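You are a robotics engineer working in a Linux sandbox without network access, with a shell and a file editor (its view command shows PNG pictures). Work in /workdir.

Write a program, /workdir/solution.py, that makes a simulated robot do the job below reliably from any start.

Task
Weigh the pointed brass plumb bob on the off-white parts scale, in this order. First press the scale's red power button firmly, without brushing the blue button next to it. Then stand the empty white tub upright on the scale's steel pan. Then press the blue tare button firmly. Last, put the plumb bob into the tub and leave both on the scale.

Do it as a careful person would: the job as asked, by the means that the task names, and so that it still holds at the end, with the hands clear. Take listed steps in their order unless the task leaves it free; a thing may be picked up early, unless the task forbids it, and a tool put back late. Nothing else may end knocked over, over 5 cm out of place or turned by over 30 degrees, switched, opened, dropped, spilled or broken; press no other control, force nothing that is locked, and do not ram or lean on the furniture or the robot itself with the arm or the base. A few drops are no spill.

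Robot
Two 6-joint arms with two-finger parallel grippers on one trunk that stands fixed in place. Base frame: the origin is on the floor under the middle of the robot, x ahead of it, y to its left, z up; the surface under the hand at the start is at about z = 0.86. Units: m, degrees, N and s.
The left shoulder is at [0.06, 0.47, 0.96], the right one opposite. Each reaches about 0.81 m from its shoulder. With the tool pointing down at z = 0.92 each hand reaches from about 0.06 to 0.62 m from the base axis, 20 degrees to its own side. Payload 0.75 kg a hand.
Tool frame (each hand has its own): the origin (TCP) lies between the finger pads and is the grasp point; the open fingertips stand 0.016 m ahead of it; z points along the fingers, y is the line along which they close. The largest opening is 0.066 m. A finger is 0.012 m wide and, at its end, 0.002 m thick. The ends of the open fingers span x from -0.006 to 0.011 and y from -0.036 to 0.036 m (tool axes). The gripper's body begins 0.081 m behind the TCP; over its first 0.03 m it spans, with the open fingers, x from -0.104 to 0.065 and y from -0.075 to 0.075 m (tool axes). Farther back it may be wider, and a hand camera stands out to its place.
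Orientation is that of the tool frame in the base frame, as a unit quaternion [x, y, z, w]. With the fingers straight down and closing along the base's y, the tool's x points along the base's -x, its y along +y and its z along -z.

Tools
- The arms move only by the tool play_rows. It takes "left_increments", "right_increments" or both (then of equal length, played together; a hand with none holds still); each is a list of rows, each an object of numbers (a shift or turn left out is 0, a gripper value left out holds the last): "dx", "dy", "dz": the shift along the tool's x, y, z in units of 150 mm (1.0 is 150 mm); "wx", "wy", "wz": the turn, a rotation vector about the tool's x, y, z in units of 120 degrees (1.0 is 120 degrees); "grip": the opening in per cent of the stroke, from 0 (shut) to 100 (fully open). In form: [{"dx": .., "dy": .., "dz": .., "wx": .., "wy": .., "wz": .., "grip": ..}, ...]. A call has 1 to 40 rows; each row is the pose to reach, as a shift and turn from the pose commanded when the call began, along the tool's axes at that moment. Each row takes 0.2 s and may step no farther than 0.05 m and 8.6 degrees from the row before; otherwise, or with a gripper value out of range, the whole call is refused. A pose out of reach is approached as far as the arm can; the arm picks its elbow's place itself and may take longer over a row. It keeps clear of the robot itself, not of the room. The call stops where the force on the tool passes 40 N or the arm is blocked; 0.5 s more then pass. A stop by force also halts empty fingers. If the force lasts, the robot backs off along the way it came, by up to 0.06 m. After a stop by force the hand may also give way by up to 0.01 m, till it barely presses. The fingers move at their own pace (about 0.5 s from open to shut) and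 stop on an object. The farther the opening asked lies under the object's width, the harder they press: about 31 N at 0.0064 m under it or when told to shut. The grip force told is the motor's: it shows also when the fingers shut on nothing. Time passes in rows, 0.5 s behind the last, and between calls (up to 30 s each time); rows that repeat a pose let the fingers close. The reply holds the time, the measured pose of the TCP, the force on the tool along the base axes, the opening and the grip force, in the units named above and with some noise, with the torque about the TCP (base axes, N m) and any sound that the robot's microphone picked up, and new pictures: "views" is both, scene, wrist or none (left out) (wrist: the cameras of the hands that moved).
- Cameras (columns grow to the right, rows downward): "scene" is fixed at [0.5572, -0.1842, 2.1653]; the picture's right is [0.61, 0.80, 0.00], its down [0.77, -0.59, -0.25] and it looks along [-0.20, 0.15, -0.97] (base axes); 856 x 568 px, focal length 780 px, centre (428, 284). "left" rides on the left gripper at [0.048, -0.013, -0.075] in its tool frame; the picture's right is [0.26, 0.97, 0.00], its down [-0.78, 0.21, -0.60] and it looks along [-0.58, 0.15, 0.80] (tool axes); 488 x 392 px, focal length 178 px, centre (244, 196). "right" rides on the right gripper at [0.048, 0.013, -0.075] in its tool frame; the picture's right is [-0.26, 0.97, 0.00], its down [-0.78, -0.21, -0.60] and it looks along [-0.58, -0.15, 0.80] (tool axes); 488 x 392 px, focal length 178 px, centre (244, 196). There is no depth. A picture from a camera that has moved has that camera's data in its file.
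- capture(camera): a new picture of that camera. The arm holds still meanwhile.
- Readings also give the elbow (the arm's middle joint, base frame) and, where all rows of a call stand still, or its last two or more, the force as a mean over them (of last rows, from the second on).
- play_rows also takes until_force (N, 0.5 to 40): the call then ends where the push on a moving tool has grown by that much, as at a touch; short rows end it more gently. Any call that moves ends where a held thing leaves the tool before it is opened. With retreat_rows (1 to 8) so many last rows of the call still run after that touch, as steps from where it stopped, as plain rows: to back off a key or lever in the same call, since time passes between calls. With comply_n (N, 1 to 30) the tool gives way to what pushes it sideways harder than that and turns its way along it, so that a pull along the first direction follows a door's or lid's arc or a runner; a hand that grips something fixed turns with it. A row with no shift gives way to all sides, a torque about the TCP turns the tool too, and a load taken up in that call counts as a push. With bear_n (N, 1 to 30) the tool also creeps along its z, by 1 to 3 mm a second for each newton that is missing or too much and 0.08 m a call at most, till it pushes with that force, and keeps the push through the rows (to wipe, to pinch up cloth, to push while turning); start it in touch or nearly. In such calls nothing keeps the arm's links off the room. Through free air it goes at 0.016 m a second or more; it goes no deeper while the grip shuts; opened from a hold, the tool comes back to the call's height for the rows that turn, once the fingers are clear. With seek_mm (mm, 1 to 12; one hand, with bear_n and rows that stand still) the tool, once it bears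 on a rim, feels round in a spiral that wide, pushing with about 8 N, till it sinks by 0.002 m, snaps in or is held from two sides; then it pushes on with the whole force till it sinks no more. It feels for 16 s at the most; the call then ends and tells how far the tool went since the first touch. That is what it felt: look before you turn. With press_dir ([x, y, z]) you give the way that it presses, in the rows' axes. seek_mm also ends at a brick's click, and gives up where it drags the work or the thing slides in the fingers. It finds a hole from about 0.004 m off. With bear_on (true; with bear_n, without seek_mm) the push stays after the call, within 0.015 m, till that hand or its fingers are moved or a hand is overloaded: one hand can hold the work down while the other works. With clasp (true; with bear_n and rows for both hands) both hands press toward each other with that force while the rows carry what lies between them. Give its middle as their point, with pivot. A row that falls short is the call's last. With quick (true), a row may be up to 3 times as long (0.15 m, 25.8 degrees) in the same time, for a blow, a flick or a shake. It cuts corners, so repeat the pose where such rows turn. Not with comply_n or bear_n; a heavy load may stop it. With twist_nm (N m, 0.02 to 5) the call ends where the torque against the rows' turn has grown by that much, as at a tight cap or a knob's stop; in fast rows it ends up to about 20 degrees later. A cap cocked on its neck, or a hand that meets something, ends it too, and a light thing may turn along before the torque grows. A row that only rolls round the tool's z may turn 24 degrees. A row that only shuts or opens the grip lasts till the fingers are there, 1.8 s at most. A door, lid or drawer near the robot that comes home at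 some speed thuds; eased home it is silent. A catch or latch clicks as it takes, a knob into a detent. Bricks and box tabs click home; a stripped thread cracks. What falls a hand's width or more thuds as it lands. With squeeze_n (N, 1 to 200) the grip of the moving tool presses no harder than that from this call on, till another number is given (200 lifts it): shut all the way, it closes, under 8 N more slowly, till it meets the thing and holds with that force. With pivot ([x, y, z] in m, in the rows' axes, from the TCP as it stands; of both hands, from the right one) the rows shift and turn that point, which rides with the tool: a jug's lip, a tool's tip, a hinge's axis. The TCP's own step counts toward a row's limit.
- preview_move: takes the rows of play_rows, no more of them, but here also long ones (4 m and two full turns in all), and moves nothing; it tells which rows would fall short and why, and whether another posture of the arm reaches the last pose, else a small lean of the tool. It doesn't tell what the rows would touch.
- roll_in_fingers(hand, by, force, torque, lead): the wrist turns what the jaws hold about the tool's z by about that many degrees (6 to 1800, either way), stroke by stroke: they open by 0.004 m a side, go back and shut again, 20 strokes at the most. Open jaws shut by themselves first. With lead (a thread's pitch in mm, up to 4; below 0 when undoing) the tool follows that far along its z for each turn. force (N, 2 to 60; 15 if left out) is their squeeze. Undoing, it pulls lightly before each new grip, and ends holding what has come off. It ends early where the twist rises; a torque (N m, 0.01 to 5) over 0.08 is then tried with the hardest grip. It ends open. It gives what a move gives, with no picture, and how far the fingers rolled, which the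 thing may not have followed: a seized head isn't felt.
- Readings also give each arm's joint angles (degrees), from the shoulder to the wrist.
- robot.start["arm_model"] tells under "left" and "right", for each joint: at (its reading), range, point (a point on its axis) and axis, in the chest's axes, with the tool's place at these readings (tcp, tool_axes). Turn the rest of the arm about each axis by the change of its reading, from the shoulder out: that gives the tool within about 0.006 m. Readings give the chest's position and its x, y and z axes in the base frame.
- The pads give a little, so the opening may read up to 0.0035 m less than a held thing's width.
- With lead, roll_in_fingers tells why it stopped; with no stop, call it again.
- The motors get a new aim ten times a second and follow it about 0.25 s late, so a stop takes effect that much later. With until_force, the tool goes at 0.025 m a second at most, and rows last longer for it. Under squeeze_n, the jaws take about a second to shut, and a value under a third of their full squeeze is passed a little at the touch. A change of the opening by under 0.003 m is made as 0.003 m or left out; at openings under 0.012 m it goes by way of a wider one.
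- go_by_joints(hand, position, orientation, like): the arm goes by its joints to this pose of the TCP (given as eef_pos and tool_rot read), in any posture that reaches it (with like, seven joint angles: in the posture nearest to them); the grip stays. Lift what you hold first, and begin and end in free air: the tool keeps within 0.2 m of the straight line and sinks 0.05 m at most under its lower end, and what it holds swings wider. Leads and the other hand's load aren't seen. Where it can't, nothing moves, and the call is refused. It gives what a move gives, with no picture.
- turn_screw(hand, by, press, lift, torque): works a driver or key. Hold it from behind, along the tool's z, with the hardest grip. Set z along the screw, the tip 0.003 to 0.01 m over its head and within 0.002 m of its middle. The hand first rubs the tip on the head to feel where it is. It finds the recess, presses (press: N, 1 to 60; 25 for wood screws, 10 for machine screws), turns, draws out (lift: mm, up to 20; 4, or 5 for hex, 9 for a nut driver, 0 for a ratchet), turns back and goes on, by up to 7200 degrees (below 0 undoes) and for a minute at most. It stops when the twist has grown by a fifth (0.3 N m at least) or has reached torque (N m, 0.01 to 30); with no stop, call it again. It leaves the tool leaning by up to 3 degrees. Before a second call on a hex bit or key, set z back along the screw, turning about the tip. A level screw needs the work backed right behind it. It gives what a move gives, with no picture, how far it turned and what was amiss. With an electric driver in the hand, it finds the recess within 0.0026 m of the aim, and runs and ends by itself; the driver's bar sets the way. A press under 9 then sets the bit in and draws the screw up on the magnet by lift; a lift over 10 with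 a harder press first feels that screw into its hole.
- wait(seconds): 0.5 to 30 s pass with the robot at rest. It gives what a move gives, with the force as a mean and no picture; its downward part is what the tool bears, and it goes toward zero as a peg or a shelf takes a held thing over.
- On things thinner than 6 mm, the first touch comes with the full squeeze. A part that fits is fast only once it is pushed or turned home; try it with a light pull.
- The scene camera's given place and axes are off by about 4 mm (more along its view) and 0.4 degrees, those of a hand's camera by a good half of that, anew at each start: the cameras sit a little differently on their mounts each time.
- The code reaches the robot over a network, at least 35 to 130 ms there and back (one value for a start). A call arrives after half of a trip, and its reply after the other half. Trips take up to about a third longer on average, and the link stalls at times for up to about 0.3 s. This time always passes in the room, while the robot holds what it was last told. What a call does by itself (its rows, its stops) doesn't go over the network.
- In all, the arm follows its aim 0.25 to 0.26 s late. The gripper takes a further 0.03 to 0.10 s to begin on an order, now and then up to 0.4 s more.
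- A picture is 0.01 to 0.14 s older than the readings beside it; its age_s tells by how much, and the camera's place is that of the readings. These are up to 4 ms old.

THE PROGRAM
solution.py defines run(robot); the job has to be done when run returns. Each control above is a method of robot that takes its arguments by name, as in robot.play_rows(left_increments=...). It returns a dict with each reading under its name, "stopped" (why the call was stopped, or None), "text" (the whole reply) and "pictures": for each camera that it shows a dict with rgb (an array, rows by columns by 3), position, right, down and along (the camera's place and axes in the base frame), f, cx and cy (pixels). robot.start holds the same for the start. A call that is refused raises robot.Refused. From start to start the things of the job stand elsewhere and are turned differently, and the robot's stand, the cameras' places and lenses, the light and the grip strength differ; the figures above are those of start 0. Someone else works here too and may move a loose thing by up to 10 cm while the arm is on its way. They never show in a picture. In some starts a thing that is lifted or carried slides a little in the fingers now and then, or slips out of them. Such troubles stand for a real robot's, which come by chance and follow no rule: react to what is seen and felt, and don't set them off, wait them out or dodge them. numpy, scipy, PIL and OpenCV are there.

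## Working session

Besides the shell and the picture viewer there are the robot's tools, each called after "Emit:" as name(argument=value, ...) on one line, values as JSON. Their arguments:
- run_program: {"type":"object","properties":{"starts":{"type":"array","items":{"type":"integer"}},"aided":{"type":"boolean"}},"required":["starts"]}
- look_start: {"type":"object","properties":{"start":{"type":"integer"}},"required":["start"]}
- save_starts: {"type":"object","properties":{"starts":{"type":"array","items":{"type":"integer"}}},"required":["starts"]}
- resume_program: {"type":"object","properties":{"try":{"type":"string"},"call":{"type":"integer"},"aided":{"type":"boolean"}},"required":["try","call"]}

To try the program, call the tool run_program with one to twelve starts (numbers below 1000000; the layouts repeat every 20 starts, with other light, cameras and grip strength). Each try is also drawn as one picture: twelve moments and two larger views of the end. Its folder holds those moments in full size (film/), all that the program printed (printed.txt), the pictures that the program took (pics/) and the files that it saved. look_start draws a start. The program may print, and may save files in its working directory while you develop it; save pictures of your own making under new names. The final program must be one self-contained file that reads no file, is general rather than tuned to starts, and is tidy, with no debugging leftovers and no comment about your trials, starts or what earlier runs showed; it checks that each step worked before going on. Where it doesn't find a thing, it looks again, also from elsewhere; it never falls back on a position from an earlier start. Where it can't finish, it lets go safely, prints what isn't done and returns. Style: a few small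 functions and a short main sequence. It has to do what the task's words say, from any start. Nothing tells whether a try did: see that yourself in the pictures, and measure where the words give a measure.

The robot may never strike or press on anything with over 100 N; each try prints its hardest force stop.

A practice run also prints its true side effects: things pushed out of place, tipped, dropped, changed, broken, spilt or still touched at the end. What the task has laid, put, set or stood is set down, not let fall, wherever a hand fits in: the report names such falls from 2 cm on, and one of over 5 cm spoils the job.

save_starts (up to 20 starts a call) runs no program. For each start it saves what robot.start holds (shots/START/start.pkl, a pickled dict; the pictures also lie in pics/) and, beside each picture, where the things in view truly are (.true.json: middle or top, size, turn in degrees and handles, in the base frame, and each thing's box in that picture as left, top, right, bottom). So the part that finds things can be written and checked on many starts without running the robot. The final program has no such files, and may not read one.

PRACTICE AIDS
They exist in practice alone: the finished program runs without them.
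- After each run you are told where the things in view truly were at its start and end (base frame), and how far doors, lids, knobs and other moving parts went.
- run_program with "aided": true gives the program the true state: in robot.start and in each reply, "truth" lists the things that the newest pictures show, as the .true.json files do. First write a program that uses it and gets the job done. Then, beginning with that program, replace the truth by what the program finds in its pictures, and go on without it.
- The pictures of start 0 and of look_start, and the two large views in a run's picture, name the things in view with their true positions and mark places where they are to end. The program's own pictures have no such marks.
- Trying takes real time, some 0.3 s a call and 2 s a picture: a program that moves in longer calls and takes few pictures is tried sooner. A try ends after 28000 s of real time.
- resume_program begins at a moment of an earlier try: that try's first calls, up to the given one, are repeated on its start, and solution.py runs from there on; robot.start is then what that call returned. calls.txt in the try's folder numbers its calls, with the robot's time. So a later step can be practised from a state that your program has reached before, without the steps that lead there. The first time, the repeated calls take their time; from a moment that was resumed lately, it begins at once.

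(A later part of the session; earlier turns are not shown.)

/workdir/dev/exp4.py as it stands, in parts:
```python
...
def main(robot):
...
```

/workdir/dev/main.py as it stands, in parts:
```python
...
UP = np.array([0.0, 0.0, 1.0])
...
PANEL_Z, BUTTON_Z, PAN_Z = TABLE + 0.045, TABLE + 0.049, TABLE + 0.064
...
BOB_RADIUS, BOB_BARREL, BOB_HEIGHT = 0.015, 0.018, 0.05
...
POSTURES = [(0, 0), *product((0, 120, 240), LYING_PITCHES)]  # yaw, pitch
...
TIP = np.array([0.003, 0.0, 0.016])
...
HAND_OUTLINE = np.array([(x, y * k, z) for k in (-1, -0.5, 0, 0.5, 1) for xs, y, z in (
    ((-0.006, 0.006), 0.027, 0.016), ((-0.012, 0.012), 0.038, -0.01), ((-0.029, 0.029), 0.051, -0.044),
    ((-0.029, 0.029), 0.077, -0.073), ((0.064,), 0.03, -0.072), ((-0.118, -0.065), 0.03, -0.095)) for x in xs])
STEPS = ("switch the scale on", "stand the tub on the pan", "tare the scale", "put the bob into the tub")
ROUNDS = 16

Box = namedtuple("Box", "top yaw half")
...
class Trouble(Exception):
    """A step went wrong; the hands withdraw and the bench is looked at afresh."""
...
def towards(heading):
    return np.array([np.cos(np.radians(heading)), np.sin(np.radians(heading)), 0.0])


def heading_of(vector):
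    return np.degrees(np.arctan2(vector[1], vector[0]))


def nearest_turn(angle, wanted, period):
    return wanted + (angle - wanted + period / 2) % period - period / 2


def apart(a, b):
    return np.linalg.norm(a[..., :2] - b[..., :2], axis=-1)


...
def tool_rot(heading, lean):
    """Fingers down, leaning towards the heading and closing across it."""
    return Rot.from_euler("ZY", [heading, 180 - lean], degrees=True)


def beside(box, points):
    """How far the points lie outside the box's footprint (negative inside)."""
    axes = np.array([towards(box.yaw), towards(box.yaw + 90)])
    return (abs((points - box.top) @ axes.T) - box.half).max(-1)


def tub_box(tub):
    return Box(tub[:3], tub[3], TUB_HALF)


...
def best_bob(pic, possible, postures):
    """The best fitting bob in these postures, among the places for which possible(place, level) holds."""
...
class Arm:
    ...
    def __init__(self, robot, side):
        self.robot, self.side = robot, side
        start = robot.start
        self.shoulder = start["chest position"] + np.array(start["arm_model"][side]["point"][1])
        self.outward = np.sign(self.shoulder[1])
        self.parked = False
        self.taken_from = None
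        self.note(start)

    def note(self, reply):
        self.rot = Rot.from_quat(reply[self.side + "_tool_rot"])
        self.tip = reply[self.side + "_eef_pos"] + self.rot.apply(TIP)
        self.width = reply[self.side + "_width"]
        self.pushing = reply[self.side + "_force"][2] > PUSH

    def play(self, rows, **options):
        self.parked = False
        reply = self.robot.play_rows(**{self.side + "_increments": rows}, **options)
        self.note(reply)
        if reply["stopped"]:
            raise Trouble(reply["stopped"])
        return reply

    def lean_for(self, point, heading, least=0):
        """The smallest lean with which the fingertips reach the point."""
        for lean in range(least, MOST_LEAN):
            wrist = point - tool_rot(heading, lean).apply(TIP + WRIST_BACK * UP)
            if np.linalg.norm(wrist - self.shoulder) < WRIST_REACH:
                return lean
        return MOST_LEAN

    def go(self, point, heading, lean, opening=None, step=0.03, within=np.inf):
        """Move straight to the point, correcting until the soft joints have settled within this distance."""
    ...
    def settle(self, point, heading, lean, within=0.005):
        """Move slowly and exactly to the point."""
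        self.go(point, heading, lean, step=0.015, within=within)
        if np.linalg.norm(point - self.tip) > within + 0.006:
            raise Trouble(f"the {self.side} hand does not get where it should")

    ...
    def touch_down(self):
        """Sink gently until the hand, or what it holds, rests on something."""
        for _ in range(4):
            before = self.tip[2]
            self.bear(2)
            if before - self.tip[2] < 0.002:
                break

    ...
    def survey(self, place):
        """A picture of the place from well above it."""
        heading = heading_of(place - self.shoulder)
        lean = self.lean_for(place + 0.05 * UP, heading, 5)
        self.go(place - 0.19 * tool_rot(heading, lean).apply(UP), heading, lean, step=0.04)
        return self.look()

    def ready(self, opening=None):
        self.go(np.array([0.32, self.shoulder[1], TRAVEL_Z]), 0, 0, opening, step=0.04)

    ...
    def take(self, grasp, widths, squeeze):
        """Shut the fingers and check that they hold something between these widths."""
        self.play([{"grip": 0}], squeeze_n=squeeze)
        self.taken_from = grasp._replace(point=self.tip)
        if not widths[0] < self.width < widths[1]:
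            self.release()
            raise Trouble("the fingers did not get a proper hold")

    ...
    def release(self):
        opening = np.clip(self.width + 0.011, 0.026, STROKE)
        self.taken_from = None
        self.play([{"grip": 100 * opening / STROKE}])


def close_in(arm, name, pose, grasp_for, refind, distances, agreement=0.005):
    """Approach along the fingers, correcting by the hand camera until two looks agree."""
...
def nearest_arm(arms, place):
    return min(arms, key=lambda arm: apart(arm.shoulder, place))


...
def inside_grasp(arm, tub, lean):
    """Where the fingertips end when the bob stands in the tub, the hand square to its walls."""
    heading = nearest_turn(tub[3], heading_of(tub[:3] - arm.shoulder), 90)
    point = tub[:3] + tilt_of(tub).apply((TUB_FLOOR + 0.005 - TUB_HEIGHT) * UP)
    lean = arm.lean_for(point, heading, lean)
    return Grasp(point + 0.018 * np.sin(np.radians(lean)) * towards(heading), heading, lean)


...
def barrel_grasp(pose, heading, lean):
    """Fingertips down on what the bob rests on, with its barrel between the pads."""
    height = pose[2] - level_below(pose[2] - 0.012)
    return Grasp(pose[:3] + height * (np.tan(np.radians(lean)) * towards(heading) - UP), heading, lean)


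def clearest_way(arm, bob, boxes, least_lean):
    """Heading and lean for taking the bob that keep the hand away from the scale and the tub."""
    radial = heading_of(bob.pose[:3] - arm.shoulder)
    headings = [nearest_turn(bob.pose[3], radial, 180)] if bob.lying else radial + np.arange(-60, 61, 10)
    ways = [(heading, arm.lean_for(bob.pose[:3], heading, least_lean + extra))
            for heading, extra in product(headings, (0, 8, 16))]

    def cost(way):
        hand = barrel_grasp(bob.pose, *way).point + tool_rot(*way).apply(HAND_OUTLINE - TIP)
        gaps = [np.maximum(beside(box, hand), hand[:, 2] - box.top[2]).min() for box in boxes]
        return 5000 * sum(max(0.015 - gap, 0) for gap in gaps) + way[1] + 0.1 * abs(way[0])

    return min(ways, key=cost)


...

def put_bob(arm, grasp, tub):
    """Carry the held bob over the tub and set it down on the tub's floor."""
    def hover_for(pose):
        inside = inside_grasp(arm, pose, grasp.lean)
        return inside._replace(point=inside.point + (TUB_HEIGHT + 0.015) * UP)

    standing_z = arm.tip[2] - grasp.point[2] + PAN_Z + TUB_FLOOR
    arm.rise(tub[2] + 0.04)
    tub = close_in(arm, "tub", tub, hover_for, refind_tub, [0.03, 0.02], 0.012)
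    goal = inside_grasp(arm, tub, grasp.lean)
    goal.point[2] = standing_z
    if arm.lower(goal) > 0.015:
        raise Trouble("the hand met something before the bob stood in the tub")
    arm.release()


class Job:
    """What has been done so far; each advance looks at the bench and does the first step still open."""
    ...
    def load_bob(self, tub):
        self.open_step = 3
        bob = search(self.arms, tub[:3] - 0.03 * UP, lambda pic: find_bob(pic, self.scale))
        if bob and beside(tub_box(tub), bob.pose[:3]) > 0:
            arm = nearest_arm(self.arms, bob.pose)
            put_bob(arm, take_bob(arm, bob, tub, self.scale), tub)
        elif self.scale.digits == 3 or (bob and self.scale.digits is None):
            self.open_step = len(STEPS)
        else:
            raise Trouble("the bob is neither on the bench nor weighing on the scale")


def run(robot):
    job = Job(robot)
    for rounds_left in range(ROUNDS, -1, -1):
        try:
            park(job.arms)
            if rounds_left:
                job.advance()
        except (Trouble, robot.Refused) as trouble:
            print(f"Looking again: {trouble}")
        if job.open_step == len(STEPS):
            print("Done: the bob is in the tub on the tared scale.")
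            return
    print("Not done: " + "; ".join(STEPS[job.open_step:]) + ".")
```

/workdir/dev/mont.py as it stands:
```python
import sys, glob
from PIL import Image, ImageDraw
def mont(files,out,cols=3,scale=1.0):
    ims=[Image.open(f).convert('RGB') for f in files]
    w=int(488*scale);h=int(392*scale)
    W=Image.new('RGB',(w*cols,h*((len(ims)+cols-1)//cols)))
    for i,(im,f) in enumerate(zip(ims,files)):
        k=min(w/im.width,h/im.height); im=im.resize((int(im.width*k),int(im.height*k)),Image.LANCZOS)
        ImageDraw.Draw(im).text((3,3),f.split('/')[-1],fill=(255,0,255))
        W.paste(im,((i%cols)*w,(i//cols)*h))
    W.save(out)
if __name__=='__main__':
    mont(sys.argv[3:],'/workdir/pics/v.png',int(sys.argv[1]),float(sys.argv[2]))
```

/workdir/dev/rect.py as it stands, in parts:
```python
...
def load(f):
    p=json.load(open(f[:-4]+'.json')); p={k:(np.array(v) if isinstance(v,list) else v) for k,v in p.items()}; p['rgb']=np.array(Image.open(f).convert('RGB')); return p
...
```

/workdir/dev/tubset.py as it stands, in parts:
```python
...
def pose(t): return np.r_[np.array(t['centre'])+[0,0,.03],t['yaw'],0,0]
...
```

View /workdir/pics/v.png

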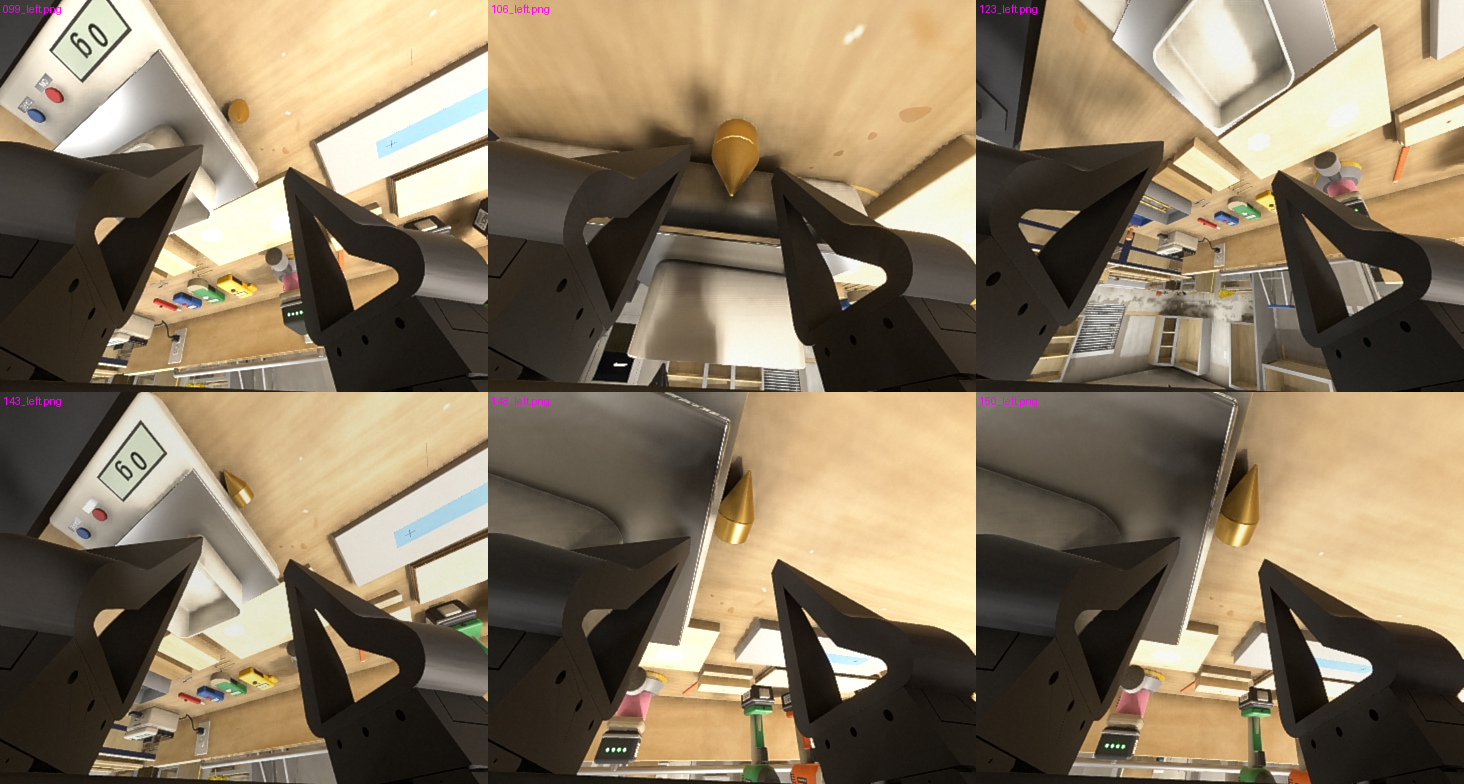

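```bash
cd /workdir; python3 - <<'E'
s=open('dev/main.py').read()
def rep(a,b):
    global s
    assert s.count(a)==1,(a,s.count(a)); s=s.replace(a,b)
a=s.index("def clearest_way("); b=s.index("def put_bob(")
s=s[:a]+'''def hand_gaps(pose, way, boxes):
    """How far the hand stays from each box when it takes the bob with this heading and lean."""
    hand = barrel_grasp(pose, *way).point + tool_rot(*way).apply(HAND_OUTLINE - TIP)
    return np.array([np.maximum(beside(box, hand), hand[:, 2] - box.top[2]).min() for box in boxes])


def clearest_way(arm, bob, boxes, least_lean):
    """Heading and lean for taking the bob that keep the hand away from the boxes."""
    def cost(way):
        return 5000 * np.maximum(0.015 - hand_gaps(bob.pose, way, boxes), 0).sum() + way[1] + 0.1 * abs(way[0])

    radial = heading_of(bob.pose[:3] - arm.shoulder)
    headings = [nearest_turn(bob.pose[3], radial, 180)] if bob.lying else radial + np.arange(-60, 61, 10)
    return min(((heading, arm.lean_for(bob.pose[:3], heading, least_lean + extra))
                for heading, extra in product(headings, (0, 8, 16))), key=cost)


def straddle(arm, bob, grasp_for):
    """Bring the open fingertips down on either side of the bob; returns the grasp."""
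    grasp = grasp_for(close_in(arm, "bob", bob.pose, grasp_for, partial(refind_bob, bob.lying), [0.135, 0.07, 0.035]))
    arm.settle(grasp.point + 0.014 * UP, grasp.heading, grasp.lean)
    arm.touch_down()
    return grasp


def draw_out(arm, bob, body):
    """Pinch a bob that lies along the scale's side lightly by its ends and slide it into the open."""
    heading = body.yaw - 90 * np.sign(bob.pose[1] - body.top[1])
    lean = arm.lean_for(bob.pose[:3], heading, 28)
    along, away = towards(body.yaw), -towards(heading)

    def grasp_for(pose):
        middle = pose[:3] + (BOB_HEIGHT - BOB_BARREL) / 2 * (towards(pose[3]) @ along) * along
        return barrel_grasp(middle + 0.003 * away, heading, lean)

    arm.play([{"grip": 100}])
    arm.take(straddle(arm, bob, grasp_for), (0.005, 0.06), 8)
    arm.go(arm.tip + 0.07 * away + 0.003 * UP, heading, lean, step=0.006)
    arm.release()


def take_bob(arm, bob, heading, lean):
    """Grip the bob by its barrel, standing or lying; returns the grasp."""
    def grasp_for(pose):
        return barrel_grasp(pose, nearest_turn(pose[3], heading, 180) if bob.lying else heading, lean)

    grasp = straddle(arm, bob, grasp_for)
    arm.take(grasp, (0.025, 0.033), 200)
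    return grasp


'''+s[b:]
rep('''            arm = nearest_arm(self.arms, bob.pose)
            put_bob(arm, take_bob(arm, bob, tub, self.scale), tub)
''','''            self.fetch_bob(nearest_arm(self.arms, bob.pose), bob, tub)
''')
rep('''            raise Trouble("the bob is neither on the bench nor weighing on the scale")
''','''            raise Trouble("the bob is neither on the bench nor weighing on the scale")

    def fetch_bob(self, arm, seen, tub):
        arm.ready(0.05)
        bob = best_bob(arm.survey(seen.pose[:3]), lambda place, _: apart(place, seen.pose) < 0.12, POSTURES) or seen
        boxes = (self.scale.body, self.scale.pan, tub_box(tub))
        way = clearest_way(arm, bob, boxes, inside_grasp(arm, tub, 10).lean)
        cramped = hand_gaps(bob.pose, way, boxes).min() < 0.008 + 0.015 * arm.knocks
        if cramped and bob.lying and bob.pose[2] < PANEL_Z:
            draw_out(arm, bob, self.scale.body)
        else:
            put_bob(arm, take_bob(arm, bob, *way), tub)
''')
rep('''        self.taken_from = None
        self.note(start)''','''        self.taken_from = None
        self.knocks = 0
        self.note(start)''')
rep('''        if reply["stopped"]:
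            raise''','''        if reply["stopped"]:
            self.knocks += "force" in reply["stopped"]
            raise''')
rep("ROUNDS = 16\n","ROUNDS, MOST_KNOCKS = 16, 4\n")
rep("            if rounds_left:\n","            if rounds_left and job.left.knocks + job.right.knocks < MOST_KNOCKS:\n")
open('dev/main.py','w').write(s)
E
python3 - <<'E'
import pickle
st=pickle.load(open('/workdir/shots/13/start.pkl','rb')); print(st['arm_model']['left']['point'][1],st['arm_model']['right']['point'][1])
E
cat > dev/shim.py <<'E'


_ji = Job.__init__
def _init(self, robot):
    robot.start.setdefault("arm_model", {"left": {"point": [0, [0.06, 0.47, 0.0]]}, "right": {"point": [0, [0.06, -0.47, 0.0]]}})
    _ji(self, robot)
    self.open_step, self.power_clicked, self.tare_clicked, self.placings = 3, True, True, 1
Job.__init__ = _init
E
sed -i 's/^_wrap("clearest_way".*/_wrap("clearest_way", lambda a, r: f"{r} gaps {hand_gaps(a[1].pose, r, a[2])}")/' dev/wrap.py
cat dev/main.py dev/wrap.py dev/shim.py > solution.py
```

```text
[0.06, 0.47, 0.0] [0.06, -0.47, 0.0]
```

Emit:
resume_program(try="023_start313", call=97)

```text
start 313: the program ran to its end; ended at 281 s after 81 calls; force stops 0; side effects: none; picture: runs/024_start313/film.png
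truly, at the start (base frame, m): scale power button middle [0.25, 0.015, 0.908], slid to -0.0 (shut 0.0, open 0.003); weighing tub middle [0.384, -0.256, 0.89], turned 133.0 degrees; scale top [0.385, 0.05, 0.924], turned -90.0 degrees; scale tare button middle [0.25, -0.028, 0.908], slid to -0.0 (shut 0.0, open 0.003); plumb bob middle [0.313, 0.35, 0.885], turned 98.0 degrees; scale pan middle [0.385, 0.05, 0.921], slid to -0.0 (shut -0.002, open 0.01); parts scale middle [0.35, 0.05, 0.882], turned -90.0 degrees; pine offcut middle [0.57, -0.17, 0.879], turned -88.0 degrees; subfloor sample middle [0.57, -0.28, 0.879], turned -90.0 degrees; filled panel middle [0.615, 0.06, 0.869], turned -90.0 degrees; brass bar pull middle [0.58, -0.412, 0.869], turned 0.0 degrees
truly, at the end (base frame, m): scale power button middle [0.25, 0.015, 0.908], slid to -0.0 (shut 0.0, open 0.003); weighing tub middle [0.387, 0.049, 0.954], turned 85.0 degrees; scale top [0.385, 0.05, 0.924], turned -90.0 degrees; scale tare button middle [0.25, -0.028, 0.908], slid to -0.0 (shut 0.0, open 0.003); plumb bob middle [0.389, 0.058, 0.942], turned -3.0 degrees; right cleat screw middle [0.55, 0.71, 0.914], slid to 0.0 (shut 0.0, open 0.02); tags bin middle [0.56, -0.63, 0.88], turned 0.0 degrees; index card middle [0.53, -0.8, 0.861], turned -90.0 degrees; hanging cleat middle [0.55, 0.81, 0.88], turned -90.0 degrees; brass bar pull middle [0.58, -0.504, 0.869], turned -1.0 degrees; brass bar pull middle [0.58, -0.458, 0.869], turned 0.0 degrees; pulls bin middle [0.58, -0.46, 0.887], turned 0.0 degrees; marked drawer front middle [0.55, 0.43, 0.869], turned -88.0 degrees
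truly, parts that move: scale power button slides from 0 (shut) to 3 (open) mm: -0 at the start, -0 to 3 on the way, -0 at the end; scale tare button slides from 0 (shut) to 3 (open) mm: -0 at the start, -0 to 3 on the way, -0 at the end; scale pan slides from -2 (shut) to 10 (open) mm: -0 at the start, -0 to 1.8 on the way, 0.4 at the end; right cleat screw slides from 0 (shut) to 20 (open) mm: 0 at the start, 0 to 0 on the way, 0 at the end; middle cleat screw slides from 0 (shut) to 20 (open) mm: 0 at the start, 0 to 0 on the way, 0 at the end
Done: the bob is in the tub on the tared scale.
```

```bash
cd /workdir; grep -v "button_places\|find_scale\|<park\|views" runs/024_start313/out.txt | cut -c1-175 | sed -n 3,50p; python3 dev/mont.py 3 1 $(ls runs/024_start313/pics/*left.png | tail -11 | head -6)
```

```text
  best_bob None
  best_bob None
  best_bob None
  best_bob None
  best_bob Bob(pose=array([  0.3675,   0.17  ,   0.8781, 184.7608,   0.0746,   2.0967]), lying=True)
190.5 l go<ready<fetch_bob 7 [0.32   0.4782 1.0812] err [0.  8.1 1.2] w 0.0499 0.0 F [-9.3, 0.3, -8.4] 
192.7 l go<survey<fetch_bob 8 [0.3537 0.1794 1.0645] err [-1.9 -2.2 -2.9] w 0.0499 0.1 F [-10.1, 10.2, -9.2] 
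  best_bob Bob(pose=array([  0.3455,   0.1651,   0.8777, 191.128 ,   0.1939,   0.0276]), lying=True)
  clearest_way (np.float64(11.127960028378482), 10) gaps [-0.021  -0.0167 -0.0064]
195.2 l draw_out<fetch_bob<load_bob 1 [0.3542 0.177  1.0645]  w 0.0659 0.0 F [-2.2, 2.7, 0.2] 
197.5 l go<close_in<straddle 8 [0.3327 0.2213 0.9722] err [ 2.7 -0.8 -7. ] w 0.0659 0.1 F [12.3, -6.6, 1.7] 
  best_bob Bob(pose=array([  0.3515,   0.1696,   0.871 , 181.4901,  -0.1498,  10.6049]), lying=True)
198.9 l go<close_in<straddle 2 [0.3372 0.2029 0.9346] err [ 1.7  3.3 12.8] w 0.0659 0.1 F [2.3, 0.3, 5.8] 
199.7 l go<close_in<straddle 1 [0.3358 0.1988 0.921 ] err [ 0.2 -0.9 -0.8] w 0.0659 0.1 F [1.7, 1.1, 7.4] 
  best_bob Bob(pose=array([  0.3516,   0.1686,   0.8679, 175.8202,   0.1385,   8.2923]), lying=True)
201.0 l go<close_in<straddle 2 [0.3358 0.1836 0.8886] err [ 0.2 -0.3 -2.3] w 0.0659 0.1 F [2.2, 0.1, 5.7] 
  best_bob Bob(pose=array([  0.3516,   0.171 ,   0.87  , 176.4037,   0.4857,   7.7148]), lying=True)
202.2 l go<settle<straddle 2 [0.331  0.171  0.8704] err [-4.7  2.4 -3.6] w 0.0659 0.0 F [-10.2, 8.5, 2.6] 
203.1 l go<settle<straddle 1 [0.3366 0.1681 0.8742] err [ 0.9 -0.5  0.2] w 0.0659 0.0 F [-10.7, 10.2, 0.5] 
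206.1 l bear<touch_down<straddle 12 [0.3406 0.1679 0.865 ]  w 0.0659 0.7 F [2.7, 4.2, 9.8] 
209.1 l bear<touch_down<straddle 12 [0.3407 0.168  0.865 ]  w 0.0659 0.5 F [3.1, 3.8, 3.7] 
211.1 l take<draw_out<fetch_bob 1 [0.339  0.1675 0.8648]  w 0.0499 9.0 F [-0.5, 6.3, 2.6] 
214.2 l go<draw_out<fetch_bob 12 [0.3391 0.2326 0.8642] err [-0.1 -4.8 -3.6] w 0.0488 5.0 F [9.2, -6.3, -1.8] 
215.2 l release<draw_out<fetch_bob 1 [0.3394 0.2343 0.8642]  w 0.0597 0.1 F [7.2, -4.7, -3.5] 
  fit_rim [ 0.388   0.0407  0.9854 88.4326  0.0127  1.9091] 0.69
  fit_rim [ 0.5261 -0.4485  0.9194 89.9824 -1.8612  0.1824] 0.47
  best_bob Bob(pose=array([  0.3466,   0.2248,   0.8774, 159.0684,  -0.9286,  -2.0399]), lying=True)
229.0 l go<ready<fetch_bob 7 [0.3203 0.4752 1.0769] err [ 0.3  5.1 -3.1] w 0.0509 0.0 F [-11.0, 0.6, -6.0] 
231.0 l go<survey<fetch_bob 7 [0.3334 0.2366 1.0674] err [-0.6  1.   0.7] w 0.0509 0.1 F [-9.3, 8.0, -5.6] 
  best_bob Bob(pose=array([  0.3522,   0.2259,   0.8765, 182.4937,  -0.1564,  -1.953 ]), lying=True)
  clearest_way (np.float64(2.4936747668886596), 10) gaps [0.0211 0.0191 0.0461]
235.1 l go<close_in<straddle 7 [0.335  0.2233 0.9965] err [ 3.3 -1.8  3.6] w 0.0509 0.1 F [1.8, -0.7, 7.1] 
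  best_bob Bob(pose=array([  0.3515,   0.227 ,   0.8704, 173.725 ,  -0.8184,  -8.8908]), lying=True)
236.7 l go<close_in<straddle 3 [0.3433 0.2241 0.9307] err [ 2.1 -4.1  1.8] w 0.0509 0.1 F [-1.0, -1.3, 6.6] 
  best_bob Bob(pose=array([  0.3537,   0.2307,   0.8653, 179.269 ,   0.3189,   0.9612]), lying=True)
238.2 l go<close_in<straddle 2 [0.3467 0.2294 0.8929] err [-1.9 -1.4 -1.5] w 0.0509 0.0 F [0.4, -2.4, 6.9] 
  best_bob Bob(pose=array([  0.3523,   0.2322,   0.8695, 179.2234,   0.2056,   1.1214]), lying=True)
239.5 l go<settle<straddle 2 [0.3538 0.233  0.8751] err [-0.2  0.9  1.1] w 0.0509 0.0 F [0.8, -1.9, 6.9] 
242.6 l bear<touch_down<straddle 12 [0.3536 0.2335 0.8662]  w 0.0509 0.1 F [0.4, -2.3, 6.3] 
245.6 l bear<touch_down<straddle 12 [0.354  0.2333 0.8627]  w 0.0506 0.1 F [0.9, -1.3, 8.5] 
248.6 l bear<touch_down<straddle 12 [0.354  0.2334 0.8627]  w 0.0507 0.1 F [0.6, -1.8, 9.1] 
250.1 l take<take_bob<fetch_bob 1 [0.354  0.2334 0.8626]  w 0.0285 33.1 F [-2.6, -0.2, 5.9] 
252.6 l go<rise<put_bob 9 [0.3547 0.235  1.005 ] err [  0.7   1.5 -19. ] w 0.0285 32.9 F [1.1, -1.1, -10.4] 
253.4 l go<rise<put_bob 1 [0.3535 0.235  1.0253] err [-0.5  1.5  1.3] w 0.0285 33.3 F [1.8, -0.1, -9.5] 
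256.8 l go<close_in<put_bob 14 [0.3888 0.044  1.054 ] err [ 0.8  0.9 17.5] w 0.0285 32.9 F [-16.7, 20.0, -14.7] 
257.6 l go<close_in<put_bob 1 [0.3887 0.0412 1.0414] err [ 0.7 -1.9  4.9] w 0.0285 33.2 F [1.6, -1.8, 5.4] 
  fit_rim [ 0.3891  0.0425  0.985  90.9217 -3.4768  1.9035] 0.62
259.3 l go<close_in<put_bob 1 [0.3869 0.0393 1.0255] err [-0.5 -0.5 -2.3] w 0.0285 32.9 F [4.8, -2.3, 5.6] 
```

View /workdir/pics/v.png

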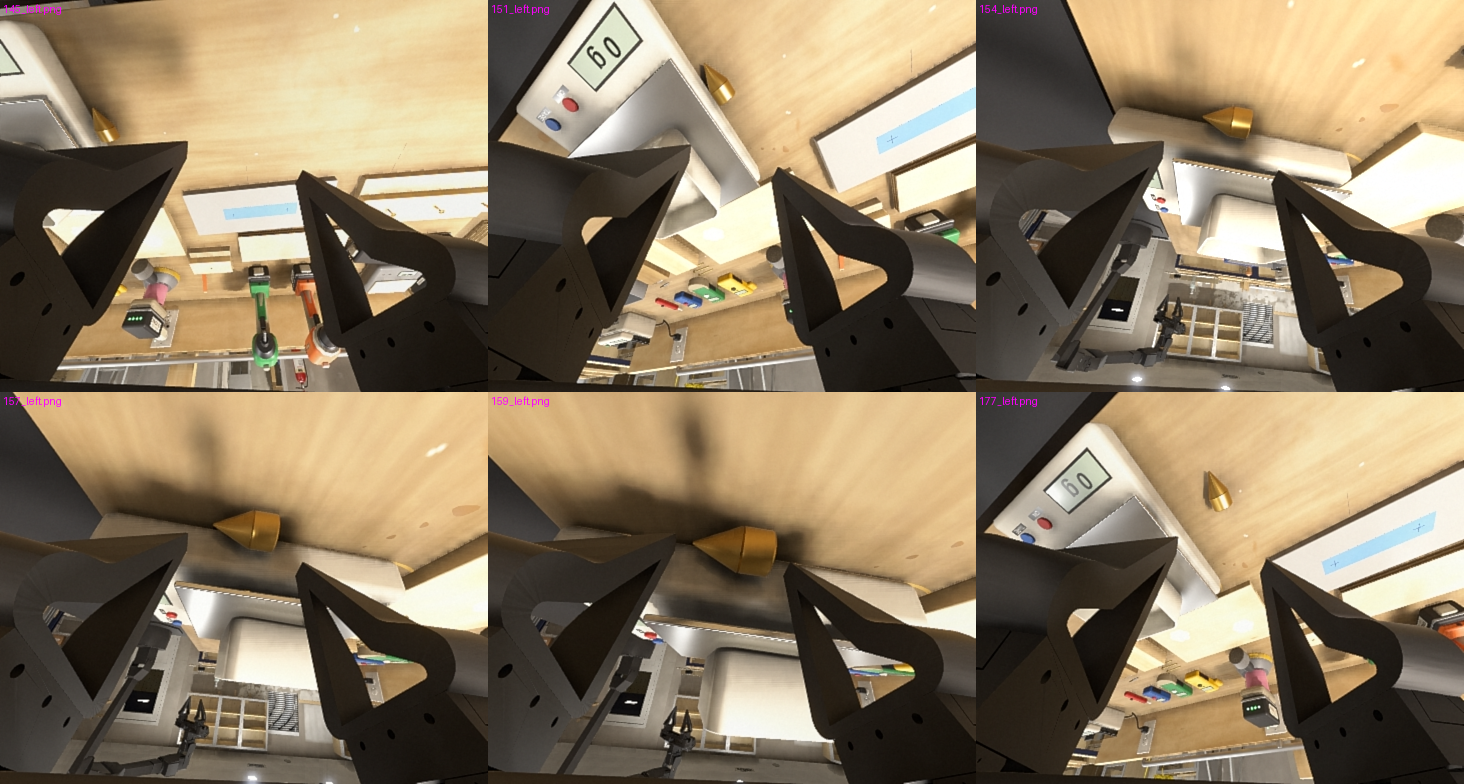

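```bash
cd /workdir && wc -l dev/main.py && awk 'length>120' dev/main.py && sed -n 1,380p dev/main.py
```

```text
711 dev/main.py
"""Weigh the plumb bob: switch the scale on, stand the tub on its pan, tare, put the bob in.

The scene camera finds the things and reads the display; the hand cameras guide each approach.
Units are metres and degrees. A pose is [x, y, z, yaw, tilt about x, tilt about y].
"""
from collections import namedtuple
from functools import partial
from itertools import product

import cv2
import numpy as np
from scipy.optimize import least_squares
from scipy.spatial.transform import Rotation as Rot

UP = np.array([0.0, 0.0, 1.0])
TABLE = 0.86
PANEL_Z, BUTTON_Z, PAN_Z = TABLE + 0.045, TABLE + 0.049, TABLE + 0.064
LEVELS = (TABLE, PANEL_Z, PAN_Z)
BENCH = np.array([[0.15, -0.6], [0.7, 0.6]])
LOOKOUTS = np.array(list(product((0.32, 0.46), (-0.4, -0.2, 0.0, 0.2, 0.4), (PANEL_Z,))))
GLARE = np.log(245)

BUTTON_RADIUS, BUTTON_GAP = 0.0075, 0.043
DISPLAY_BODY_PAN = np.array([[-0.008, 0.079, -0.004], [0.1, 0.035, -0.004], [0.135, 0.035, 0.015]])  # from red button
BODY_HALF, PAN_HALF = (0.14, 0.11), (0.095, 0.1)
TUB_HALF, TUB_CORNER, TUB_HEIGHT, TUB_FLOOR = 0.0582, 0.0135, 0.06, 0.003
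BOB_RADIUS, BOB_BARREL, BOB_HEIGHT = 0.015, 0.018, 0.05
LYING_PITCHES = (90, 115)  # on its barrel, on its cone
POSTURES = [(0, 0), *product((0, 120, 240), LYING_PITCHES)]  # yaw, pitch
TUB_SLACK = np.array([0.012, 0.012, 0.006, 4, 3, 3])

STROKE, WRIST_BACK, WRIST_REACH, MOST_LEAN = 0.066, 0.2, 0.585, 58
TIP = np.array([0.003, 0.0, 0.016])
TRAVEL_Z = TABLE + 0.22
PUSH = 16  # upward force beyond what the joints' friction feigns
HAND_OUTLINE = np.array([(x, y * k, z) for k in (-1, -0.5, 0, 0.5, 1) for xs, y, z in (
    ((-0.006, 0.006), 0.027, 0.016), ((-0.012, 0.012), 0.038, -0.01), ((-0.029, 0.029), 0.051, -0.044),
    ((-0.029, 0.029), 0.077, -0.073), ((0.064,), 0.03, -0.072), ((-0.118, -0.065), 0.03, -0.095)) for x in xs])

STEPS = ("switch the scale on", "stand the tub on the pan", "tare the scale", "put the bob into the tub")
ROUNDS, MOST_KNOCKS = 16, 4

Box = namedtuple("Box", "top yaw half")
Scale = namedtuple("Scale", "red blue body pan digits")
Bob = namedtuple("Bob", "pose lying")
Grasp = namedtuple("Grasp", "point heading lean")
rng = np.random.default_rng(0)


class Trouble(Exception):
    """A step went wrong; the hands withdraw and the bench is looked at afresh."""


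# Geometry

def towards(heading):
    return np.array([np.cos(np.radians(heading)), np.sin(np.radians(heading)), 0.0])


def heading_of(vector):
    return np.degrees(np.arctan2(vector[1], vector[0]))


def nearest_turn(angle, wanted, period):
    return wanted + (angle - wanted + period / 2) % period - period / 2


def apart(a, b):
    return np.linalg.norm(a[..., :2] - b[..., :2], axis=-1)


def tilt_of(pose):
    return Rot.from_rotvec(pose[..., 4:] @ np.eye(3)[:2], degrees=True)


def tool_rot(heading, lean):
    """Fingers down, leaning towards the heading and closing across it."""
    return Rot.from_euler("ZY", [heading, 180 - lean], degrees=True)


def beside(box, points):
    """How far the points lie outside the box's footprint (negative inside)."""
    axes = np.array([towards(box.yaw), towards(box.yaw + 90)])
    return (abs((points - box.top) @ axes.T) - box.half).max(-1)


def tub_box(tub):
    return Box(tub[:3], tub[3], TUB_HALF)


def level_below(z):
    return min(LEVELS, key=lambda level: abs(z - level))


# Pictures

def project(pic, points):
    offsets = points - pic["position"]
    depth = np.maximum(offsets @ pic["along"], 1e-3)
    return np.stack([pic["cx"] - 0.5 + pic["f"] * (offsets @ pic["right"]) / depth,
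                     pic["cy"] - 0.5 + pic["f"] * (offsets @ pic["down"]) / depth], -1)


def on_level(pic, pixel, z):
    u, v = (pixel + 0.5 - [pic["cx"], pic["cy"]]) / pic["f"]
    ray = pic["along"] + u * pic["right"] + v * pic["down"]
    return pic["position"] + ray * (z - pic["position"][2]) / min(ray[2], -1e-3)


def pixels_across(pic, place, length):
    return pic["f"] * length / max((place - pic["position"]) @ pic["along"], 1e-3)


def lookup(image, pixels):
    pixels = pixels.astype(np.float32)
    return cv2.remap(image, pixels[..., 0], pixels[..., 1], cv2.INTER_LINEAR)


def log_colours(pic):
    return cv2.split(np.log(cv2.GaussianBlur(pic["rgb"].astype(np.float32), (0, 0), 0.7) + 8))


def bright(pic):
    green = log_colours(pic)[1]
    return green > np.percentile(green, 90) - 1.15


def warmth(pic):
    """Red against blue, measured from the picture's own white."""
    r, _, b = log_colours(pic)
    return r - b - np.percentile((r - b)[bright(pic)], 15)


def paleness(pic):
    return (np.clip((0.28 - abs(warmth(pic))) / 0.1, 0, 1) * bright(pic)).astype(np.float32)


def blobs(pic, mask, z, radius):
    """Patches of the mask that could be a thing of this radius on the bench, as (place, pixels)."""
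    count, labels, stats, centres = cv2.connectedComponentsWithStats(mask.astype(np.uint8))
    for i in 1 + np.flatnonzero(stats[1:count, cv2.CC_STAT_AREA] > 12):
        place = on_level(pic, centres[i], z)
        fill = stats[i, cv2.CC_STAT_AREA] / (np.pi * pixels_across(pic, place, radius) ** 2)
        if 0.35 < fill < 3.5 and np.all((BENCH[0] < place[:2]) & (place[:2] < BENCH[1])):
            yield place, np.argwhere(labels == i)[:, ::-1]


# Finding the scale

def button_places(pic, colour):
    r, g, b = log_colours(pic)
    tint = (r - g - np.maximum(g - b, 0)) * (r > 4) if colour == "red" else -warmth(pic) * (b > 4)
    return [place for limit in (0.24, 0.14) for place, _ in blobs(pic, tint > limit, BUTTON_Z, BUTTON_RADIUS)]


def shown_digits(pic, middle, yaw):
    """Number of digits on the display, told by the centred text's width: 0 when off, None when unreadable."""
    across, along = np.mgrid[-7:8, -56:57][..., None] / 1000
    shade = lookup(log_colours(pic)[0], project(pic, middle + across * towards(yaw) + along * towards(yaw + 90)))
    ground = cv2.morphologyEx(shade, cv2.MORPH_CLOSE, np.ones((1, 15)))
    ink = (ground - shade).mean(0)
    first, last = ink[:22].argmax(), 91 + ink[91:].argmax()
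    if min(ink[first], ink[last]) < 0.08 or not 76 < last - first < 94 or np.ptp(ground[:, first:last]) > 0.7:
        return None
    text = ink[first + 7:last - 6]
    if text.max() < 0.1:
        return None if np.median(ground) > GLARE else 0
    width = 83 * abs(2 * np.flatnonzero(text > 0.3 * text.max()) + 1 - len(text)).max() / (last - first)
    return int(np.clip(round((width - 20) / 13.5), 1, 3))


def find_scale(pic):
    """The scale, placed by its two buttons on their pale panel."""
    for red, blue in product(button_places(pic, "red"), button_places(pic, "blue")):
        between = project(pic, np.array([[(red + blue) / 2]]))
        if abs(apart(red, blue) / BUTTON_GAP - 1) < 0.2 and lookup(paleness(pic), between) > 0.5:
            yaw = heading_of(red - blue) - 90
            display, body, pan = red + Rot.from_euler("Z", yaw, degrees=True).apply(DISPLAY_BODY_PAN)
            return Scale(red, blue, Box(body, yaw, BODY_HALF), Box(pan, yaw, PAN_HALF), shown_digits(pic, display, yaw))
    return None


# Finding the tub

def rim_points(poses):
    straight = TUB_HALF - TUB_CORNER
    quarter = np.r_[TUB_HALF + 1j * straight * np.linspace(-1, 1, 10),
                    straight * (1 + 1j) + TUB_CORNER * np.exp(1j * np.radians([30, 60]))]
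    ring = np.concatenate([quarter * 1j ** k for k in range(4)])
    turns = (tilt_of(poses) * Rot.from_rotvec(poses[:, 3:4] * UP, degrees=True)).as_matrix()
    return poses[:, None, :3] + np.c_[ring.real, ring.imag, 0 * ring.real] @ turns.transpose(0, 2, 1)


def from_afar(pic):
    return pic["position"][2] > TABLE + 0.6


def pale_lines(pic):
    """For eight directions, how much each pixel looks like a rim: a bright line, or the top of a darker wall."""
    _, g, b = log_colours(pic)
    grey, pale = (g + b) / 2, paleness(pic)
    grid = np.dstack(np.meshgrid(np.arange(grey.shape[1]), np.arange(grey.shape[0])))
    downward = (grid - [pic["cx"], pic["cy"]]) / pic["f"] * pic["along"][2] - [pic["right"][2], pic["down"][2]]
    maps = []
    for angle in np.arange(8) * 22.5:
        along, across = towards(angle)[:2], towards(angle + 90)[:2]
        line = sum(lookup(grey, grid + k * along) for k in (-3, -1.5, 0, 1.5, 3)) / 5
        ridge = 0
        for width in (2,) if from_afar(pic) else (2, 4, 6):
            sides = np.maximum(lookup(line, grid + width * across), lookup(line, grid - width * across))
            ridge = np.maximum(ridge, line - sides)
        wall = np.sign(downward @ across)[..., None] * across
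        step = np.maximum(line - lookup(line, grid + 2 * wall), 0) * lookup(pale, grid + 3 * wall)
        maps.append(pale * np.maximum(ridge / (ridge + 0.025), 0.8 * step / (step + 0.04)))
    return maps


def fit_rim(pic, poses):
    """Narrow a cloud of rim poses down, coarse to fine; returns the best and how well it matches."""
    lines, pale = pale_lines(pic), paleness(pic)
    _, g, b = log_colours(pic)
    unhidden = (bright(pic) & (g - b < 0.55)).astype(np.float32)
    rim_z = level_below(poses[:, 2].mean() - TUB_HEIGHT) + TUB_HEIGHT
    for coarse in np.repeat([8, 6, 4, 3, 2, 1.5, 1, 0.5], 2):
        blur = coarse * (0.35 if from_afar(pic) else 0.7)
        kernel = np.ones((2 * int(blur) + 1,) * 2)
        stack = np.vstack([cv2.GaussianBlur(cv2.dilate(line, kernel), (0, 0), blur) for line in lines])
        pixels = project(pic, rim_points(poses))
        run_x, run_y = np.moveaxis(np.roll(pixels, -1, 1) - np.roll(pixels, 1, 1), -1, 0)
        way = np.round(np.arctan2(run_y, run_x) * 8 / np.pi) % 8
        seen = lookup(unhidden, pixels)
        hits = seen * lookup(stack, pixels + way[..., None] * [0, len(pale)]) + 0.25 * (1 - seen)
        inside = 0.25 * pixels.mean(1, keepdims=True) + 0.75 * pixels[:, ::3]
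        match = hits.mean(1) - 0.5 * lookup(unhidden * (1 - pale), inside).mean(1)
        oddness = 0.0005 * (poses[:, 4:] ** 2).sum(1) + 500 * (poses[:, 2] - rim_z) ** 2
        order = np.argsort(oddness - match)[:150]
        best = poses[order]
        spread = TUB_SLACK * coarse * 0.03 * rng.uniform(0.2, 1.5, (2500, 1))
        poses = np.r_[best, rng.choice(best, 2500) + rng.normal(size=spread.shape) * spread]
    return best[0], match[order[0]]


def find_tub(pic, scale, expected_level):
    """The tub standing on the pan or on the table; it must match better where it is not expected."""
    pale = cv2.blur(paleness(pic), (41, 41) if from_afar(pic) else (25, 25))
    fits = [(None, 0)]
    for level, area in ((PAN_Z, scale.pan.top[:2] + [[-0.09], [0.09]]), (TABLE, BENCH)):
        rim_z = level + TUB_HEIGHT
        poses = rng.uniform([*area[0], rim_z, 0, 0, 0], [*area[1], rim_z, 90, 0, 0], (100000, 6))
        likely = lookup(pale, project(pic, poses[:, :3]).reshape(100, -1, 2)).ravel() > 0.4
        likely &= (beside(scale.body, poses[:, :3]) > 0.03) == (level == TABLE)
        likely &= apart(poses, pic["position"]) < 1.3 * (pic["position"][2] - rim_z)
        if likely.any():
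            tub, match = fit_rim(pic, rng.choice(poses[likely], 20000))
            needed = 0.53 if level == expected_level and from_afar(pic) else 0.66
            fits.append((np.r_[on_level(pic, project(pic, tub[:3]), rim_z), tub[3], 0, 0], match - needed))
    return max(fits, key=lambda fit: fit[1])[0]


def refind_tub(pic, expected):
    tub, match = fit_rim(pic, expected + rng.normal(size=(8000, 6)) * TUB_SLACK)
    return tub if match > 0.34 and abs(tub[2] - expected[2]) < 0.025 and np.hypot(*tub[4:]) < 12 else None


# Finding the bob

def bob_points(pose, pitch):
    """Outline points of the bob, whose pose is that of the middle of its barrel."""
    ring = np.array([towards(angle) for angle in range(0, 360, 15)]) * BOB_RADIUS
    body = np.vstack([ring - UP * BOB_BARREL / 2, ring + UP * BOB_BARREL / 2, UP * (BOB_HEIGHT - BOB_BARREL / 2)])
    return pose[:3] + (tilt_of(pose) * Rot.from_euler("ZY", [pose[3], pitch], degrees=True)).apply(body)


def fit_bob(pic, brass, patch, foot, yaw, pitch):
    """Fit the bob's silhouette to a patch; returns a merit (edge contrast less misfit) and the bob."""
    guess = np.r_[foot - bob_points(np.zeros(6), pitch)[:, 2].min() * UP, yaw, 0, 0]
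    ways = np.array([towards(angle)[:2] for angle in range(0, 360, 18)]).T
    extent = (patch @ ways).max(0) + 0.3
    tolerance = 0.5 + 0.02 * pixels_across(pic, foot, BOB_RADIUS)

    def misfit(pose):
        outline = (project(pic, bob_points(pose, pitch)) @ ways).max(0)
        return np.r_[(outline - extent) / tolerance, (pose - guess)[2:] / [0.003, 1000, 3, 3]]

    fit = least_squares(misfit, guess, x_scale=[0.01, 0.01, 0.01, 30, 10, 10], loss="soft_l1", max_nfev=15)
    corners = project(pic, bob_points(fit.x, pitch))
    edge = corners[(corners @ ways).argmax(0)]
    inner, outer = lookup(brass, np.array([edge - 2 * ways.T, edge + 2 * ways.T]))
    contrast = min(np.percentile(inner - outer, 35), 0.5)
    return contrast - 0.02 * fit.cost - 0.03 * (pitch > 0), Bob(fit.x, pitch > 0)


def best_bob(pic, possible, postures):
    """The best fitting bob in these postures, among the places for which possible(place, level) holds."""
    r, g, b = log_colours(pic)
    brass = (g - b) * (r > g)
    fits = [(-0.12, None)]
    for limit, level in product((0.35, 0.45, 0.55, 0.65), LEVELS):
        mask = cv2.morphologyEx((brass > limit).astype(np.uint8), cv2.MORPH_OPEN, np.ones((3, 3)))
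        for place, patch in blobs(pic, mask, level + 0.02, BOB_RADIUS):
            if possible(place, level):
                fits += [fit_bob(pic, brass, patch, np.r_[place[:2], level], *posture) for posture in postures]
    return max(fits, key=lambda fit: fit[0])[1]


def find_bob(pic, scale):
    def supported(place, level):
        off_body, off_pan = beside(scale.body, place), beside(scale.pan, place)
        return {TABLE: off_body > (0.05 if scale.digits == 3 else -0.015),
                PANEL_Z: off_body < -0.015 and off_pan > 0 and scale.digits != 3,
                PAN_Z: off_pan < 0.015 and scale.digits != 1}[level]

    return best_bob(pic, supported, POSTURES)


def refind_bob(lying, pic, pose):
    postures = list(product([pose[3]], LYING_PITCHES if lying else [0]))
    seen = best_bob(pic, lambda place, level: apart(place, pose) < 0.06, postures)
    return seen and seen.pose


# Moving

class Arm:
    """One arm, steered by its fingertips."""

    def __init__(self, robot, side):
        self.robot, self.side = robot, side
        start = robot.start
        self.shoulder = start["chest position"] + np.array(start["arm_model"][side]["point"][1])
        self.outward = np.sign(self.shoulder[1])
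        self.parked = False
        self.taken_from = None
        self.knocks = 0
        self.note(start)

    def note(self, reply):
        self.rot = Rot.from_quat(reply[self.side + "_tool_rot"])
        self.tip = reply[self.side + "_eef_pos"] + self.rot.apply(TIP)
        self.width = reply[self.side + "_width"]
        self.pushing = reply[self.side + "_force"][2] > PUSH

    def play(self, rows, **options):
        self.parked = False
        reply = self.robot.play_rows(**{self.side + "_increments": rows}, **options)
        self.note(reply)
        if reply["stopped"]:
            self.knocks += "force" in reply["stopped"]
            raise Trouble(reply["stopped"])
        return reply

    def lean_for(self, point, heading, least=0):
        """The smallest lean with which the fingertips reach the point."""
        for lean in range(least, MOST_LEAN):
            wrist = point - tool_rot(heading, lean).apply(TIP + WRIST_BACK * UP)
            if np.linalg.norm(wrist - self.shoulder) < WRIST_REACH:
                return lean
        return MOST_LEAN

    def go(self, point, heading, lean, opening=None, step=0.03, within=np.inf):
        """Move straight to the point, correcting until the soft joints have settled within this distance."""
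        rot = tool_rot(heading, self.lean_for(point, heading, lean))
        grip = {} if opening is None else {"grip": 100 * opening / STROKE}
        for _ in range(6):
            shift = self.rot.inv().apply(point - rot.apply(TIP) - self.tip) + TIP
            turn = (self.rot.inv() * rot).as_rotvec(degrees=True)
            count = int(max(np.linalg.norm(shift) / step, np.linalg.norm(turn) / 7)) + 1
            rows = np.linspace(0, np.r_[shift / 0.15, turn / 120], count + 1)[1:].tolist()
            self.play([dict(zip(("dx", "dy", "dz", "wx", "wy", "wz"), row), **grip) for row in rows])
            if np.linalg.norm(point - self.tip) < within or self.pushing:
                break

    def settle(self, point, heading, lean, within=0.005):
        """Move slowly and exactly to the point."""
        self.go(point, heading, lean, step=0.015, within=within)
        if np.linalg.norm(point - self.tip) > within + 0.006:
            raise Trouble(f"the {self.side} hand does not get where it should")

    def rise(self, z):
        """Go straight up to this height, keeping the hand's heading and lean."""
```

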